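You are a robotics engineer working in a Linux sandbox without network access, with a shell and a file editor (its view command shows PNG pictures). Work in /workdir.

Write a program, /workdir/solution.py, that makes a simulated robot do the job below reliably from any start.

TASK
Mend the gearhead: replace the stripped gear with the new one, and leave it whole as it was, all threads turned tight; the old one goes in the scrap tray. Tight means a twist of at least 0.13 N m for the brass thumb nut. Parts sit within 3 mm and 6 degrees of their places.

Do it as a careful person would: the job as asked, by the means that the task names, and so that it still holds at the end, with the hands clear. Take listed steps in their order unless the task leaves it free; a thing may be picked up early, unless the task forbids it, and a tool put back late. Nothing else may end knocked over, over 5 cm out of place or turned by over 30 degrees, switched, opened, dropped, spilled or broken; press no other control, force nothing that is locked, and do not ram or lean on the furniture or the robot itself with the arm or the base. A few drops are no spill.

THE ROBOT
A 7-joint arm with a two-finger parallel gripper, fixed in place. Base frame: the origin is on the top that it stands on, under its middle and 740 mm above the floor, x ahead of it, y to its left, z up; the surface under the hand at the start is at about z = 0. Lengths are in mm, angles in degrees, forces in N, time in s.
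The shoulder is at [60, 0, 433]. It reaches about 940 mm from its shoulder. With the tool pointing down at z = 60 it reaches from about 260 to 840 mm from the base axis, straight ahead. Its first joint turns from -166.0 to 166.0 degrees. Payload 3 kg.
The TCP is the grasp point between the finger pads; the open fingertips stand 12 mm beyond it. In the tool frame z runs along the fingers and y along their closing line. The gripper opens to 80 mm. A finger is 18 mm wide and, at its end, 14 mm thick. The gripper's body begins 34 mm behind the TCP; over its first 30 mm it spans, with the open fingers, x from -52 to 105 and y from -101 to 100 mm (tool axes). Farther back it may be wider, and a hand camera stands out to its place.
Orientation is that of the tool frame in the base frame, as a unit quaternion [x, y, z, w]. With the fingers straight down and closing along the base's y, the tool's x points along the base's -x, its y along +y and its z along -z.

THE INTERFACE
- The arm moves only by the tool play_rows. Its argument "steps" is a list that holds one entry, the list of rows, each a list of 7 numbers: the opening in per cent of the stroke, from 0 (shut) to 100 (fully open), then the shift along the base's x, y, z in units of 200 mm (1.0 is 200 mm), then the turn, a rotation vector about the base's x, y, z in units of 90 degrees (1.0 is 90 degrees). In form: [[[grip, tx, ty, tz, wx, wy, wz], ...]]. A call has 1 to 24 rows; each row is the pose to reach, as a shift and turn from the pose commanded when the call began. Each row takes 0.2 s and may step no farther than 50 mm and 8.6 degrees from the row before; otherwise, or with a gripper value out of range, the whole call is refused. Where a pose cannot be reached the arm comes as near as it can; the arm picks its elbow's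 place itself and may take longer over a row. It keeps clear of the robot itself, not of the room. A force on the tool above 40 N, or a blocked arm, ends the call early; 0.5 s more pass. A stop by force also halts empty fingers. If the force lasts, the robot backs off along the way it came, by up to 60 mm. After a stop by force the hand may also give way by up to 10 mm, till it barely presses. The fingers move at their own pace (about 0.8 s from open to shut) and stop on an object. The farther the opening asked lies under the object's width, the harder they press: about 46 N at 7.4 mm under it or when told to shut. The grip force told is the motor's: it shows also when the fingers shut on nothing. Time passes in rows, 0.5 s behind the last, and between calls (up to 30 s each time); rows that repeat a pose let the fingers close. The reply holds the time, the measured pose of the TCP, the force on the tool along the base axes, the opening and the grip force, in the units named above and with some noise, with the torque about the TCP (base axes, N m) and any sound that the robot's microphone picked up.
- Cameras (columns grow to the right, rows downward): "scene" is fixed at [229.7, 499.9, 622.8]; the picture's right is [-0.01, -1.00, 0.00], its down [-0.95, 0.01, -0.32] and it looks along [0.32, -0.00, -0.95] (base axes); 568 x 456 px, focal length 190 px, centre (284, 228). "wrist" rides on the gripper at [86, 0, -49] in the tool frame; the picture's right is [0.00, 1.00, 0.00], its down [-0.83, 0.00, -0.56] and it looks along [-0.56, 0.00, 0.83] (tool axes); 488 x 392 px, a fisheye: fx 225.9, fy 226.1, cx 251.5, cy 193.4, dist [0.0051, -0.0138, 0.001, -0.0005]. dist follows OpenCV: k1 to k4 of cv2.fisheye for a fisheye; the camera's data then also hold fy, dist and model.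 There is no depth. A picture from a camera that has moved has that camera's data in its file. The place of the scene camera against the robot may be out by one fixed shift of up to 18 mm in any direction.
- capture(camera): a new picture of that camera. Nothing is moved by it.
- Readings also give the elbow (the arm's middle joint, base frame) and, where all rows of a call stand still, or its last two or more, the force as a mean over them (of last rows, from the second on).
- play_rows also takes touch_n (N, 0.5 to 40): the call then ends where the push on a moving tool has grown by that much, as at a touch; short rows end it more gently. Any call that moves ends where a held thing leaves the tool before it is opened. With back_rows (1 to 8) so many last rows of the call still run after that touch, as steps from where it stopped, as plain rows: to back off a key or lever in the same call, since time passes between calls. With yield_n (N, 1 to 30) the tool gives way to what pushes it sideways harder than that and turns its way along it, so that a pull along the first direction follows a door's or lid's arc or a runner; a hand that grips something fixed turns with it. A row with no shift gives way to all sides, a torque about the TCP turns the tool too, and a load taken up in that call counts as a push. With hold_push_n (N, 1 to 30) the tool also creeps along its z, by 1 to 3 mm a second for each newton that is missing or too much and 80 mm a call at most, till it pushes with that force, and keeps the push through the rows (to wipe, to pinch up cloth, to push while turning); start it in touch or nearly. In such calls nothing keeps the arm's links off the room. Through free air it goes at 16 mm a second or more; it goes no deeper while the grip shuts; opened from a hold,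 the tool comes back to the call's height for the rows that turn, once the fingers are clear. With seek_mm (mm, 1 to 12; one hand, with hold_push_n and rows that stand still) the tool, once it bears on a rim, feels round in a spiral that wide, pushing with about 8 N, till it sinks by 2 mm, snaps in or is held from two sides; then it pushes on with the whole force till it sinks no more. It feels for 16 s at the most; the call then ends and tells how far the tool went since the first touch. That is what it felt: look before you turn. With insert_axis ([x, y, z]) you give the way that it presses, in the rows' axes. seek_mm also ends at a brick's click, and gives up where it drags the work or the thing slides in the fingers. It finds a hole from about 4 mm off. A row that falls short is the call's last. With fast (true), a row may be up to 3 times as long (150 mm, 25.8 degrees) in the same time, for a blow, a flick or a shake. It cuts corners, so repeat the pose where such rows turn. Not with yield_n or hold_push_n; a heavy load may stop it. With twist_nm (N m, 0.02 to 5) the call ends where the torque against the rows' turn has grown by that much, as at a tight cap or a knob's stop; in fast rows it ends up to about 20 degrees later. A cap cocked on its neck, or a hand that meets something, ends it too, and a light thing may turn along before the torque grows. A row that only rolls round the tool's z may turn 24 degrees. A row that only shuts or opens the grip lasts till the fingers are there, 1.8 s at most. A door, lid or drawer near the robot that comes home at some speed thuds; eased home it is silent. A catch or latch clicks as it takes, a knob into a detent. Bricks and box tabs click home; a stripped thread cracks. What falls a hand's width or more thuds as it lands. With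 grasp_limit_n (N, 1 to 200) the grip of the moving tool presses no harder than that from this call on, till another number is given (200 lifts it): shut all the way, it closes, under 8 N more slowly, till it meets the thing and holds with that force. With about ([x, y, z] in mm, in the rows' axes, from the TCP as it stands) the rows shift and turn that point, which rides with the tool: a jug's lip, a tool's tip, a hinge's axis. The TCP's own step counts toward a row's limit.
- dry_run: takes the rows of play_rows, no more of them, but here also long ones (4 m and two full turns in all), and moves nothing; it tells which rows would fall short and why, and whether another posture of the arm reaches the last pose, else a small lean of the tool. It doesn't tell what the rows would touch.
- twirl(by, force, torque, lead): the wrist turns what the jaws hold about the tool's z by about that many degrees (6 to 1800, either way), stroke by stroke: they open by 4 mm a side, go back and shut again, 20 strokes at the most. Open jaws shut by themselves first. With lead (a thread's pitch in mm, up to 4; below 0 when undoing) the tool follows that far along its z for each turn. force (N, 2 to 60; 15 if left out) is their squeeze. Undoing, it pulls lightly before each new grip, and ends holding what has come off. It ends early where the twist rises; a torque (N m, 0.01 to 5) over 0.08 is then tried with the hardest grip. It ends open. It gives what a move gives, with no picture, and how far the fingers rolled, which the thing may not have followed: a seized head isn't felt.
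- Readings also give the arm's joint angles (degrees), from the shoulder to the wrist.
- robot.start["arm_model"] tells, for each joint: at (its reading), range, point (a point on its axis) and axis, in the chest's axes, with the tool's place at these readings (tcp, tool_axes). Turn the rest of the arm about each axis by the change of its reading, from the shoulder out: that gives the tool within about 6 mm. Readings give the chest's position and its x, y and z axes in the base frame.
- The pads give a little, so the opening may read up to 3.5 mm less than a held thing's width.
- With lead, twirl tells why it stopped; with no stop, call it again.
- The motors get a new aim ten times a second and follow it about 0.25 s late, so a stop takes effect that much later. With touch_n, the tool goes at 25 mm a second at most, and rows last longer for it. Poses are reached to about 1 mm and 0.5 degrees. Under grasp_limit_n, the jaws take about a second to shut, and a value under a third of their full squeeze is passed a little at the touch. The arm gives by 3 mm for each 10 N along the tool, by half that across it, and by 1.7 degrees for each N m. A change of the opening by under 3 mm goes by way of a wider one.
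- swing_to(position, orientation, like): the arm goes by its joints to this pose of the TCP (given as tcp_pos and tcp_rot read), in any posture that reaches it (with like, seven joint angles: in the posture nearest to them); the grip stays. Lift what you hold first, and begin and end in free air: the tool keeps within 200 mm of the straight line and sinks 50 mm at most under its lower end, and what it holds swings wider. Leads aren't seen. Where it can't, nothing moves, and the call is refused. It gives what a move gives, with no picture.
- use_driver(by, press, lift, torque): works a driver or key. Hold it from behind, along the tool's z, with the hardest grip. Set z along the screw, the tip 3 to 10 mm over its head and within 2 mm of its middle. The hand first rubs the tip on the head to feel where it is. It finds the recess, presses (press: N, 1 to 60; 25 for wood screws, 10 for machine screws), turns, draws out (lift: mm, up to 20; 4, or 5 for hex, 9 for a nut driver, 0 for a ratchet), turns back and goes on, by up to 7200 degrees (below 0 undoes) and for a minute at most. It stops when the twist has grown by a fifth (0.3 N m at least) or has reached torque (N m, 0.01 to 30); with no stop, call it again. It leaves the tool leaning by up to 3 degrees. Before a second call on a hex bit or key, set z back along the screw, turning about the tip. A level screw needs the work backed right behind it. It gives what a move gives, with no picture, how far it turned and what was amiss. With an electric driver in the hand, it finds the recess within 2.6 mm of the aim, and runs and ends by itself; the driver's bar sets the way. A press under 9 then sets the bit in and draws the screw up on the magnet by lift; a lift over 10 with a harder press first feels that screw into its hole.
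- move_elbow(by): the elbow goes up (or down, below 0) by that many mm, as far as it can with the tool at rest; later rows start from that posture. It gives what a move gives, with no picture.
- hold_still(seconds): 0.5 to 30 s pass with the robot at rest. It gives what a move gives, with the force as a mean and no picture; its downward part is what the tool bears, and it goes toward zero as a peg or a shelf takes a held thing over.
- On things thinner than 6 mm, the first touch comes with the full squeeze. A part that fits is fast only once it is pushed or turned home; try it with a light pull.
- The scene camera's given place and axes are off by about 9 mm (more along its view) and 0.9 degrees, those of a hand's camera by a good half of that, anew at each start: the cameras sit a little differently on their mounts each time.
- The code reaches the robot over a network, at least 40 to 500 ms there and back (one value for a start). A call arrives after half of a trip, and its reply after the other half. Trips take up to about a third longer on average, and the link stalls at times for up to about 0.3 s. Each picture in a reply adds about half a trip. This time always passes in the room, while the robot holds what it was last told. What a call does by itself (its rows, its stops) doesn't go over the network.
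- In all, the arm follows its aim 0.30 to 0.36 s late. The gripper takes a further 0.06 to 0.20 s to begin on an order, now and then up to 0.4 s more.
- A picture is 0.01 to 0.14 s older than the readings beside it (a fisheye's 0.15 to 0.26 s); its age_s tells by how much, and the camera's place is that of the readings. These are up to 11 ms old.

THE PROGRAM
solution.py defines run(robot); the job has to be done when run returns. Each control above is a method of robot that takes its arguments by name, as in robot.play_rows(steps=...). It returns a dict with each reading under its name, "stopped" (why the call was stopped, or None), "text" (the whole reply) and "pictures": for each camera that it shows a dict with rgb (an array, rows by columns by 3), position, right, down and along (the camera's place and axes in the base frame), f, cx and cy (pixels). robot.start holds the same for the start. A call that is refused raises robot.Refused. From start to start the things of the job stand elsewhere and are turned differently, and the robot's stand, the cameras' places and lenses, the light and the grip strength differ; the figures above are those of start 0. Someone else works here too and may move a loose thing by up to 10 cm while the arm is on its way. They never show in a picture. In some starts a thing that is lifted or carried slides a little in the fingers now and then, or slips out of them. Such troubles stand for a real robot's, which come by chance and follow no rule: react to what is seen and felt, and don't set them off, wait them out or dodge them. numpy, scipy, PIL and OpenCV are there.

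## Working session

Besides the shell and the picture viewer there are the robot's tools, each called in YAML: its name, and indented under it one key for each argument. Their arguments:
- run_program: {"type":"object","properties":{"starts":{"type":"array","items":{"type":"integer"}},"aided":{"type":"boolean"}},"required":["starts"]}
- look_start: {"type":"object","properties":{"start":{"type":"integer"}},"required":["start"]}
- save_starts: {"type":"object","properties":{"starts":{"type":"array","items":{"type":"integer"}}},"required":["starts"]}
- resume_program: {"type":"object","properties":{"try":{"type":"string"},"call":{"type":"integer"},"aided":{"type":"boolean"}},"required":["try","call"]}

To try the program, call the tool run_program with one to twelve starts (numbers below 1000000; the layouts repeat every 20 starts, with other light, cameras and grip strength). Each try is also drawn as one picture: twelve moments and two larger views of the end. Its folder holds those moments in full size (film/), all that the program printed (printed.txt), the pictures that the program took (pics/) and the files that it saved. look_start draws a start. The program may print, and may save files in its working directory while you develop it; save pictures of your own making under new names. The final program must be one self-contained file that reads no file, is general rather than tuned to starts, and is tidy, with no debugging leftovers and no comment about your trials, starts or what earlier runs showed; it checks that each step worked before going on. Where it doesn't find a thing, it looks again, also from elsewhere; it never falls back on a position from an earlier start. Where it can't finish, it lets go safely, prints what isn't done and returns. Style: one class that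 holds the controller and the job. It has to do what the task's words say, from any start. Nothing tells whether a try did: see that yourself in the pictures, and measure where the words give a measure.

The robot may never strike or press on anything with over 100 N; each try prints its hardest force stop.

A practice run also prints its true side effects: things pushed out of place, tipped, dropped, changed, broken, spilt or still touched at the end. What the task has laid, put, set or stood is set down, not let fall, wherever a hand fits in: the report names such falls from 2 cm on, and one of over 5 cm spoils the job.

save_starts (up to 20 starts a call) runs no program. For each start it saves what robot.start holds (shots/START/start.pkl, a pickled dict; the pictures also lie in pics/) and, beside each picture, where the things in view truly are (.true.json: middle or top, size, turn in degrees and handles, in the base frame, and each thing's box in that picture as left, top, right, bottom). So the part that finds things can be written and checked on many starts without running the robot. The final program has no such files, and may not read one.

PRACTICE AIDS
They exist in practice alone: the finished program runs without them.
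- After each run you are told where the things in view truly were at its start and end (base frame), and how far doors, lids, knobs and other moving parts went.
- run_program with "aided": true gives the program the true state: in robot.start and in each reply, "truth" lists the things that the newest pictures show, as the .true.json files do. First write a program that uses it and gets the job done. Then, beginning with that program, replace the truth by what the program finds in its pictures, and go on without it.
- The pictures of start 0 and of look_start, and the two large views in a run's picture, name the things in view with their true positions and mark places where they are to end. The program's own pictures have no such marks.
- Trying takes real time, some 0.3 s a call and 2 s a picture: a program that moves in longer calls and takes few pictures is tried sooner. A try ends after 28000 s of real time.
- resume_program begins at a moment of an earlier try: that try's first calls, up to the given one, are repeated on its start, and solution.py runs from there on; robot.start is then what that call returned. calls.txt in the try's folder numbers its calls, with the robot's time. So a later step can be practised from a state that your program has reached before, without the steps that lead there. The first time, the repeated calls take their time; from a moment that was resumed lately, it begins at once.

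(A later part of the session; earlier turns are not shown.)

run_program:
  starts: [210,213,200,201,202,203,206,207,214,215,216,219]

```text
start 210: the program ran to its end; ended at 1136 s after 413 calls; force stops 0; side effects: none; picture: runs/038_start210/film.png
truly, at the start (base frame, mm): steel output gear middle [270.0, 407.0, 134.0], turned -90.0 degrees; new gear middle [263.0, 153.0, 17.0], turned -99.0 degrees; gearhead cover middle [270.0, 430.0, 130.0], turned -90.0 degrees; brass thumb nut middle [297.0, 486.0, 153.0], turned -90.0 degrees; brass thumb nut middle [243.0, 374.0, 153.0], turned -90.0 degrees; scrap tray top [310.0, 680.0, 4.0], turned -90.0 degrees; leaflet middle [525.0, 367.0, 133.0], turned -91.0 degrees
truly, at the end (base frame, mm): steel output gear middle [270.0, 406.0, 134.0], turned -90.0 degrees; gearhead cover middle [270.0, 430.0, 130.0], turned -89.0 degrees; brass thumb nut middle [297.0, 486.0, 153.0], turned -161.0 degrees; brass thumb nut middle [132.0, 575.0, 10.0], turned -70.0 degrees; stripped gear middle [310.0, 678.0, 21.0], turned -150.0 degrees; scrap tray top [310.0, 680.0, 4.0], turned -90.0 degrees; gearhead case middle [270.0, 430.0, 83.0], turned -90.0 degrees; mounting block middle [90.0, 570.0, 10.0], turned -77.0 degrees; scrap tray middle [310.0, 680.0, 20.0], turned -90.0 degrees
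Trying to fit the new gear: the new gear has left the fingers.
Trying to fit the new gear: there is no room for the new gear.
Trying to fit the new gear: there is no room for the new gear.
A thumb nut is tight at 0.33 N m.
Trying to tighten the second thumb nut: the thumb nut has left the fingers.
Trying to tighten the second thumb nut: the thumb nut has left the fingers.
Trying to tighten the second thumb nut: the thumb nut is not where it was.
Trying to tighten the second thumb nut: the thumb nut is not where it was.
Trying to tighten the second thumb nut: the fingers met something on their way to the thumb nut.
Trying to tighten the second thumb nut: the fingers met something on their way to the thumb nut.
Trying to tighten the second thumb nut: the fingers met something on their way to the thumb nut.
Trying to tighten the second thumb nut: the fingers met something on their way to the thumb nut.
Not done: tighten the second thumb nut
sim 1136 s, real 1677 s, cpu 152

start 213: the program ran to its end; ended at 768 s after 308 calls; force stops 0; side effects: none; picture: runs/038_start213/film.png
truly, at the start (base frame, mm): steel output gear middle [478.0, 26.0, 134.0], turned -135.0 degrees; new gear middle [267.0, -51.0, 17.0], turned 20.0 degrees; gearhead cover middle [495.0, 42.0, 130.0], turned -135.0 degrees; brass thumb nut middle [554.0, 63.0, 153.0], turned -135.0 degrees; brass thumb nut middle [436.0, 22.0, 153.0], turned -135.0 degrees; scrap tray top [700.0, 191.0, 4.0], turned -135.0 degrees; gearhead case middle [495.0, 42.0, 83.0], turned -135.0 degrees; mounting block middle [467.0, 269.0, 10.0], turned -122.0 degrees; leaflet middle [574.0, -200.0, 133.0], turned -124.0 degrees; scrap tray middle [700.0, 191.0, 20.0], turned -135.0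 degrees
truly, at the end (base frame, mm): steel output gear middle [478.0, 26.0, 134.0], turned -134.0 degrees; gearhead cover middle [495.0, 43.0, 130.0], turned -136.0 degrees; brass thumb nut middle [553.0, 63.0, 153.0], turned 77.0 degrees; brass thumb nut middle [436.0, 22.0, 153.0], turned 57.0 degrees; stripped gear middle [703.0, 190.0, 21.0], turned -75.0 degrees; scrap tray top [700.0, 191.0, 4.0], turned -135.0 degrees; gearhead case middle [495.0, 43.0, 83.0], turned -135.0 degrees; leaflet middle [574.0, -200.0, 133.0], turned -124.0 degrees; dirty worm wheel middle [198.0, -113.0, 14.0], turned -122.0 degrees; mounting block middle [467.0, 269.0, 10.0], turned -122.0 degrees
A thumb nut is tight at 0.35 N m.
A thumb nut is tight at 0.28 N m.
The gearhead is mended.
sim 768 s, real 1355 s, cpu 75

start 200: the program ran to its end; ended at 776 s after 300 calls; force stops 0; side effects: none; picture: runs/038_start200/film.png
truly, at the start (base frame, mm): steel output gear middle [270.0, 457.0, 134.0], turned -90.0 degrees; new gear middle [509.0, 240.0, 17.0], turned -29.0 degrees; gearhead cover middle [270.0, 480.0, 130.0], turned -90.0 degrees; brass thumb nut middle [297.0, 536.0, 153.0], turned -90.0 degrees; brass thumb nut middle [243.0, 424.0, 153.0], turned -90.0 degrees; scrap tray top [310.0, 730.0, 4.0], turned -90.0 degrees
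truly, at the end (base frame, mm): steel output gear middle [269.0, 456.0, 134.0], turned -90.0 degrees; gearhead cover middle [270.0, 480.0, 130.0], turned -90.0 degrees; brass thumb nut middle [297.0, 536.0, 153.0], turned -73.0 degrees; brass thumb nut middle [243.0, 424.0, 153.0], turned -7.0 degrees; stripped gear middle [309.0, 708.0, 21.0], turned -45.0 degrees; scrap tray top [310.0, 730.0, 4.0], turned -90.0 degrees; gearhead case middle [270.0, 480.0, 83.0], turned -90.0 degrees; leaflet middle [483.0, 536.0, 133.0], turned -90.0 degrees; dirty worm wheel middle [170.0, 160.0, 14.0], turned -77.0 degrees; mounting block middle [90.0, 620.0, 10.0], turned -77.0 degrees
Trying to tighten the first thumb nut: the thumb nut is not where it was.
A thumb nut is tight at 0.25 N m.
A thumb nut is tight at 0.30 N m.
The gearhead is mended.
sim 776 s, real 1377 s, cpu 73

start 201: the program ran to its end; ended at 472 s after 191 calls; force stops 0; side effects: none; picture: runs/038_start201/film.png
truly, at the start (base frame, mm): steel output gear middle [270.0, 407.0, 134.0], turned -90.0 degrees; new gear middle [378.0, 393.0, 17.0], turned 160.0 degrees; gearhead cover middle [270.0, 430.0, 130.0], turned -90.0 degrees; brass thumb nut middle [297.0, 486.0, 153.0], turned -90.0 degrees; brass thumb nut middle [243.0, 374.0, 153.0], turned -90.0 degrees; scrap tray top [310.0, 680.0, 4.0], turned -90.0 degrees; gearhead case middle [270.0, 430.0, 83.0], turned -90.0 degrees; mounting block middle [90.0, 570.0, 10.0], turned -77.0 degrees; scrap tray middle [310.0, 680.0, 20.0], turned -90.0 degrees
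truly, at the end (base frame, mm): steel output gear middle [270.0, 407.0, 134.0], turned -90.0 degrees; new gear middle [270.0, 444.0, 115.0], turned -133.0 degrees; gearhead cover middle [-2.0, 387.0, 24.0], turned -109.0 degrees; brass thumb nut middle [179.0, 582.0, 12.0], turned -87.0 degrees; brass thumb nut middle [-17.0, 550.0, 12.0], turned -25.0 degrees; stripped gear middle [309.0, 676.0, 21.0], turned -150.0 degrees; scrap tray top [310.0, 680.0, 4.0], turned -90.0 degrees; gearhead case middle [270.0, 430.0, 83.0], turned -90.0 degrees; mounting block middle [90.0, 570.0, 10.0], turned -77.0 degrees; dirty worm wheel middle [170.0, 110.0, 14.0], turned -77.0 degrees
Trying to put the cover back: the cover is not where it was.
Trying to put the cover back: there is no clear way for the hand.
Trying to put the cover back: there is no clear way for the hand.
Trying to put the cover back: there is no clear way for the hand.
Trying to put the cover back: there is no clear way for the hand.
Trying to put the cover back: there is no clear way for the hand.
Not done: put the cover back; tighten the first thumb nut; tighten the second thumb nut
sim 472 s, real 847 s, cpu 75

start 202: the program ran to its end; ended at 708 s after 292 calls; force stops 0; side effects: none; picture: runs/038_start202/film.png
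truly, at the start (base frame, mm): steel output gear middle [357.0, -270.0, 134.0], turned -180.0 degrees; new gear middle [320.0, -124.0, 17.0], turned 149.0 degrees; gearhead cover middle [380.0, -270.0, 130.0], turned 180.0 degrees; brass thumb nut middle [436.0, -297.0, 153.0], turned -180.0 degrees; brass thumb nut middle [324.0, -243.0, 153.0], turned -180.0 degrees; scrap tray top [630.0, -310.0, 4.0], turned 180.0 degrees; gearhead case middle [380.0, -270.0, 83.0], turned -180.0 degrees; leaflet middle [499.0, -506.0, 133.0], turned -174.0 degrees; dirty worm wheel middle [60.0, -170.0, 14.0], turned -167.0 degrees
truly, at the end (base frame, mm): steel output gear middle [357.0, -271.0, 134.0], turned -179.0 degrees; gearhead cover middle [380.0, -270.0, 130.0], turned -179.0 degrees; brass thumb nut middle [436.0, -297.0, 153.0], turned -132.0 degrees; brass thumb nut middle [324.0, -243.0, 153.0], turned -90.0 degrees; stripped gear middle [626.0, -308.0, 21.0], turned 120.0 degrees; scrap tray top [630.0, -310.0, 4.0], turned -180.0 degrees; gearhead case middle [380.0, -270.0, 83.0], turned -180.0 degrees; dirty worm wheel middle [60.0, -170.0, 14.0], turned -167.0 degrees; mounting block middle [520.0, -90.0, 10.0], turned -167.0 degrees; leaflet middle [499.0, -506.0, 133.0], turned -174.0 degrees
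Trying to fit the new gear: the new gear is not where it was.
A thumb nut is tight at 0.27 N m.
A thumb nut is tight at 0.29 N m.
The gearhead is mended.
sim 708 s, real 1254 s, cpu 70

start 203: the program ran to its end; ended at 642 s after 272 calls; force stops 0; side effects: none; picture: runs/038_start203/film.png
truly, at the start (base frame, mm): steel output gear middle [493.0, 220.0, 134.0], turned 0.0 degrees; new gear middle [689.0, 122.0, 17.0], turned 161.0 degrees; gearhead cover middle [470.0, 220.0, 130.0], turned 0.0 degrees; brass thumb nut middle [414.0, 247.0, 153.0], turned 0.0 degrees; brass thumb nut middle [526.0, 193.0, 153.0], turned 0.0 degrees; scrap tray top [220.0, 260.0, 4.0], turned 0.0 degrees; gearhead case middle [470.0, 220.0, 83.0], turned 0.0 degrees; scrap tray middle [220.0, 260.0, 20.0], turned 0.0 degrees; leaflet middle [535.0, 469.0, 133.0], turned 2.0 degrees; mounting block middle [330.0, 40.0, 10.0], turned 13.0 degrees
truly, at the end (base frame, mm): steel output gear middle [494.0, 221.0, 134.0], turned 0.0 degrees; gearhead cover middle [471.0, 221.0, 130.0], turned 0.0 degrees; brass thumb nut middle [414.0, 247.0, 153.0], turned 53.0 degrees; brass thumb nut middle [526.0, 194.0, 153.0], turned 146.0 degrees; stripped gear middle [218.0, 260.0, 21.0], turned 0.0 degrees; scrap tray top [220.0, 260.0, 4.0], turned 0.0 degrees; gearhead case middle [470.0, 221.0, 83.0], turned 0.0 degrees; leaflet middle [535.0, 469.0, 133.0], turned 2.0 degrees; mounting block middle [330.0, 40.0, 10.0], turned 13.0 degrees; dirty worm wheel middle [790.0, 120.0, 14.0], turned 13.0 degrees; scrap tray middle [220.0, 260.0, 20.0], turned 0.0 degrees
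Trying to tighten the first thumb nut: the thumb nut has left the fingers.
A thumb nut is tight at 0.29 N m.
A thumb nut is tight at 0.29 N m.
The gearhead is mended.
sim 642 s, real 1189 s, cpu 67

start 206: the program ran to its end; ended at 667 s after 276 calls; force stops 0; side effects: none; picture: runs/038_start206/film.png
truly, at the start (base frame, mm): steel output gear middle [320.0, 457.0, 134.0], turned -90.0 degrees; new gear middle [399.0, 318.0, 18.0], turned -73.0 degrees; gearhead cover middle [320.0, 480.0, 130.0], turned -90.0 degrees; brass thumb nut middle [347.0, 536.0, 153.0], turned -90.0 degrees; brass thumb nut middle [293.0, 424.0, 153.0], turned -90.0 degrees; scrap tray top [360.0, 730.0, 4.0], turned -90.0 degrees; leaflet middle [576.0, 426.0, 133.0], turned -88.0 degrees
truly, at the end (base frame, mm): steel output gear middle [320.0, 456.0, 134.0], turned -90.0 degrees; gearhead cover middle [320.0, 479.0, 130.0], turned -91.0 degrees; brass thumb nut middle [347.0, 536.0, 153.0], turned 103.0 degrees; brass thumb nut middle [293.0, 424.0, 153.0], turned -49.0 degrees; stripped gear middle [366.0, 711.0, 21.0], turned 15.0 degrees; scrap tray top [360.0, 730.0, 4.0], turned -90.0 degrees; gearhead case middle [320.0, 480.0, 83.0], turned -90.0 degrees; leaflet middle [576.0, 426.0, 133.0], turned -88.0 degrees; dirty worm wheel middle [220.0, 160.0, 14.0], turned -77.0 degrees; mounting block middle [140.0, 620.0, 10.0], turned -77.0 degrees
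A thumb nut is tight at 0.30 N m.
A thumb nut is tight at 0.26 N m.
The gearhead is mended.
sim 667 s, real 1174 s, cpu 66

start 207: the program ran to its end; ended at 982 s after 403 calls; force stops 0; side effects: none; picture: runs/038_start207/film.png
truly, at the start (base frame, mm): steel output gear middle [220.0, 457.0, 134.0], turned -90.0 degrees; new gear middle [332.0, 577.0, 17.0], turned -176.0 degrees; gearhead cover middle [220.0, 480.0, 130.0], turned -90.0 degrees; brass thumb nut middle [247.0, 536.0, 153.0], turned -90.0 degrees; brass thumb nut middle [193.0, 424.0, 153.0], turned -90.0 degrees; scrap tray top [260.0, 730.0, 4.0], turned -90.0 degrees; gearhead case middle [220.0, 480.0, 83.0], turned -90.0 degrees; mounting block middle [40.0, 620.0, 10.0], turned -77.0 degrees; dirty worm wheel middle [120.0, 160.0, 14.0], turned -77.0 degrees
truly, at the end (base frame, mm): steel output gear middle [221.0, 457.0, 134.0], turned -90.0 degrees; gearhead cover middle [221.0, 481.0, 130.0], turned -90.0 degrees; brass thumb nut middle [193.0, 424.0, 153.0], turned 90.0 degrees; brass thumb nut middle [247.0, 536.0, 153.0], turned 4.0 degrees; stripped gear middle [261.0, 709.0, 21.0], turned -75.0 degrees; scrap tray top [260.0, 730.0, 4.0], turned -90.0 degrees; gearhead case middle [220.0, 480.0, 83.0], turned -90.0 degrees; leaflet middle [483.0, 473.0, 133.0], turned -89.0 degrees; dirty worm wheel middle [120.0, 160.0, 14.0], turned -77.0 degrees; mounting block middle [40.0, 620.0, 10.0], turned -77.0 degrees
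Trying to take off the second thumb nut: the thumb nut has left the fingers.
A thumb nut is tight at 0.24 N m.
A thumb nut is tight at 0.27 N m.
The gearhead is mended.
sim 982 s, real 1609 s, cpu 126

start 214: the program ran to its end; ended at 660 s after 271 calls; force stops 0; side effects: none; picture: runs/038_start214/film.png
truly, at the start (base frame, mm): steel output gear middle [170.0, 457.0, 134.0], turned -90.0 degrees; new gear middle [325.0, 229.0, 17.0], turned -131.0 degrees; gearhead cover middle [170.0, 480.0, 130.0], turned -90.0 degrees; brass thumb nut middle [197.0, 536.0, 153.0], turned -90.0 degrees; brass thumb nut middle [143.0, 424.0, 153.0], turned -90.0 degrees; scrap tray top [210.0, 730.0, 4.0], turned -90.0 degrees; mounting block middle [-10.0, 620.0, 10.0], turned -77.0 degrees
truly, at the end (base frame, mm): steel output gear middle [169.0, 456.0, 134.0], turned -89.0 degrees; gearhead cover middle [170.0, 479.0, 130.0], turned -91.0 degrees; brass thumb nut middle [197.0, 536.0, 153.0], turned 100.0 degrees; brass thumb nut middle [143.0, 424.0, 153.0], turned -47.0 degrees; stripped gear middle [209.0, 730.0, 21.0], turned -46.0 degrees; scrap tray top [210.0, 730.0, 4.0], turned -90.0 degrees; gearhead case middle [170.0, 480.0, 83.0], turned -90.0 degrees; leaflet middle [402.0, 546.0, 133.0], turned -88.0 degrees; mounting block middle [-10.0, 620.0, 10.0], turned -77.0 degrees
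A thumb nut is tight at 0.24 N m.
A thumb nut is tight at 0.26 N m.
The gearhead is mended.
sim 660 s, real 1215 s, cpu 64

start 215: the program ran to its end; ended at 682 s after 262 calls; force stops 0; side effects: none; picture: runs/038_start215/film.png
truly, at the start (base frame, mm): steel output gear middle [270.0, 407.0, 134.0], turned -90.0 degrees; new gear middle [206.0, 258.0, 17.0], turned -13.0 degrees; gearhead cover middle [270.0, 430.0, 130.0], turned -90.0 degrees; brass thumb nut middle [297.0, 486.0, 153.0], turned -90.0 degrees; brass thumb nut middle [243.0, 374.0, 153.0], turned -90.0 degrees; scrap tray top [310.0, 680.0, 4.0], turned -90.0 degrees; mounting block middle [90.0, 570.0, 10.0], turned -77.0 degrees
truly, at the end (base frame, mm): steel output gear middle [270.0, 406.0, 134.0], turned -90.0 degrees; gearhead cover middle [270.0, 429.0, 130.0], turned -90.0 degrees; brass thumb nut middle [297.0, 486.0, 153.0], turned -39.0 degrees; brass thumb nut middle [243.0, 374.0, 153.0], turned 12.0 degrees; stripped gear middle [308.0, 679.0, 21.0], turned -151.0 degrees; scrap tray top [310.0, 680.0, 4.0], turned -90.0 degrees; gearhead case middle [270.0, 430.0, 83.0], turned -90.0 degrees; leaflet middle [511.0, 354.0, 133.0], turned -84.0 degrees; dirty worm wheel middle [170.0, 110.0, 14.0], turned -77.0 degrees; mounting block middle [90.0, 570.0, 10.0], turned -77.0 degrees
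A thumb nut is tight at 0.27 N m.
A thumb nut is tight at 0.24 N m.
The gearhead is mended.
sim 682 s, real 1197 s, cpu 66

start 216: the program ran to its end; ended at 667 s after 264 calls; force stops 0; side effects: none; picture: runs/038_start216/film.png
truly, at the start (base frame, mm): steel output gear middle [493.0, 320.0, 134.0], turned 0.0 degrees; new gear middle [610.0, 245.0, 17.0], turned 3.0 degrees; gearhead cover middle [470.0, 320.0, 130.0], turned 0.0 degrees; brass thumb nut middle [414.0, 347.0, 153.0], turned 0.0 degrees; brass thumb nut middle [526.0, 293.0, 153.0], turned 0.0 degrees; scrap tray top [220.0, 360.0, 4.0], turned 0.0 degrees; mounting block middle [330.0, 140.0, 10.0], turned 13.0 degrees
truly, at the end (base frame, mm): steel output gear middle [493.0, 320.0, 134.0], turned 0.0 degrees; gearhead cover middle [470.0, 320.0, 130.0], turned 0.0 degrees; brass thumb nut middle [414.0, 347.0, 153.0], turned 42.0 degrees; brass thumb nut middle [525.0, 293.0, 153.0], turned 122.0 degrees; stripped gear middle [219.0, 361.0, 21.0], turned -60.0 degrees; scrap tray top [220.0, 360.0, 4.0], turned 0.0 degrees; gearhead case middle [470.0, 320.0, 83.0], turned 0.0 degrees; leaflet middle [532.0, 543.0, 133.0], turned 1.0 degrees; mounting block middle [330.0, 140.0, 10.0], turned 13.0 degrees; dirty worm wheel middle [790.0, 220.0, 14.0], turned 13.0 degrees; scrap tray middle [220.0, 360.0, 20.0], turned 0.0 degrees
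A thumb nut is tight at 0.33 N m.
A thumb nut is tight at 0.29 N m.
The gearhead is mended.
sim 667 s, real 1195 s, cpu 64

start 219: the program ran to its end; ended at 690 s after 261 calls; force stops 0; side effects: none; picture: runs/038_start219/film.png
truly, at the start (base frame, mm): steel output gear middle [270.0, 457.0, 134.0], turned -90.0 degrees; new gear middle [312.0, 143.0, 17.0], turned 43.0 degrees; gearhead cover middle [270.0, 480.0, 130.0], turned -90.0 degrees; brass thumb nut middle [297.0, 536.0, 153.0], turned -90.0 degrees; brass thumb nut middle [243.0, 424.0, 153.0], turned -90.0 degrees; scrap tray top [310.0, 730.0, 4.0], turned -90.0 degrees; gearhead case middle [270.0, 480.0, 83.0], turned -90.0 degrees; mounting block middle [90.0, 620.0, 10.0], turned -77.0 degrees
truly, at the end (base frame, mm): steel output gear middle [270.0, 457.0, 134.0], turned -90.0 degrees; gearhead cover middle [271.0, 480.0, 130.0], turned -91.0 degrees; brass thumb nut middle [297.0, 536.0, 153.0], turned -77.0 degrees; brass thumb nut middle [243.0, 424.0, 153.0], turned 23.0 degrees; stripped gear middle [310.0, 706.0, 21.0], turned -75.0 degrees; scrap tray top [310.0, 730.0, 4.0], turned -90.0 degrees; gearhead case middle [270.0, 480.0, 83.0], turned -90.0 degrees; leaflet middle [487.0, 459.0, 133.0], turned -91.0 degrees; dirty worm wheel middle [170.0, 160.0, 14.0], turned -77.0 degrees; mounting block middle [90.0, 620.0, 10.0], turned -77.0 degrees
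A thumb nut is tight at 0.29 N m.
A thumb nut is tight at 0.33 N m.
The gearhead is mended.
sim 690 s, real 1211 s, cpu 69
```

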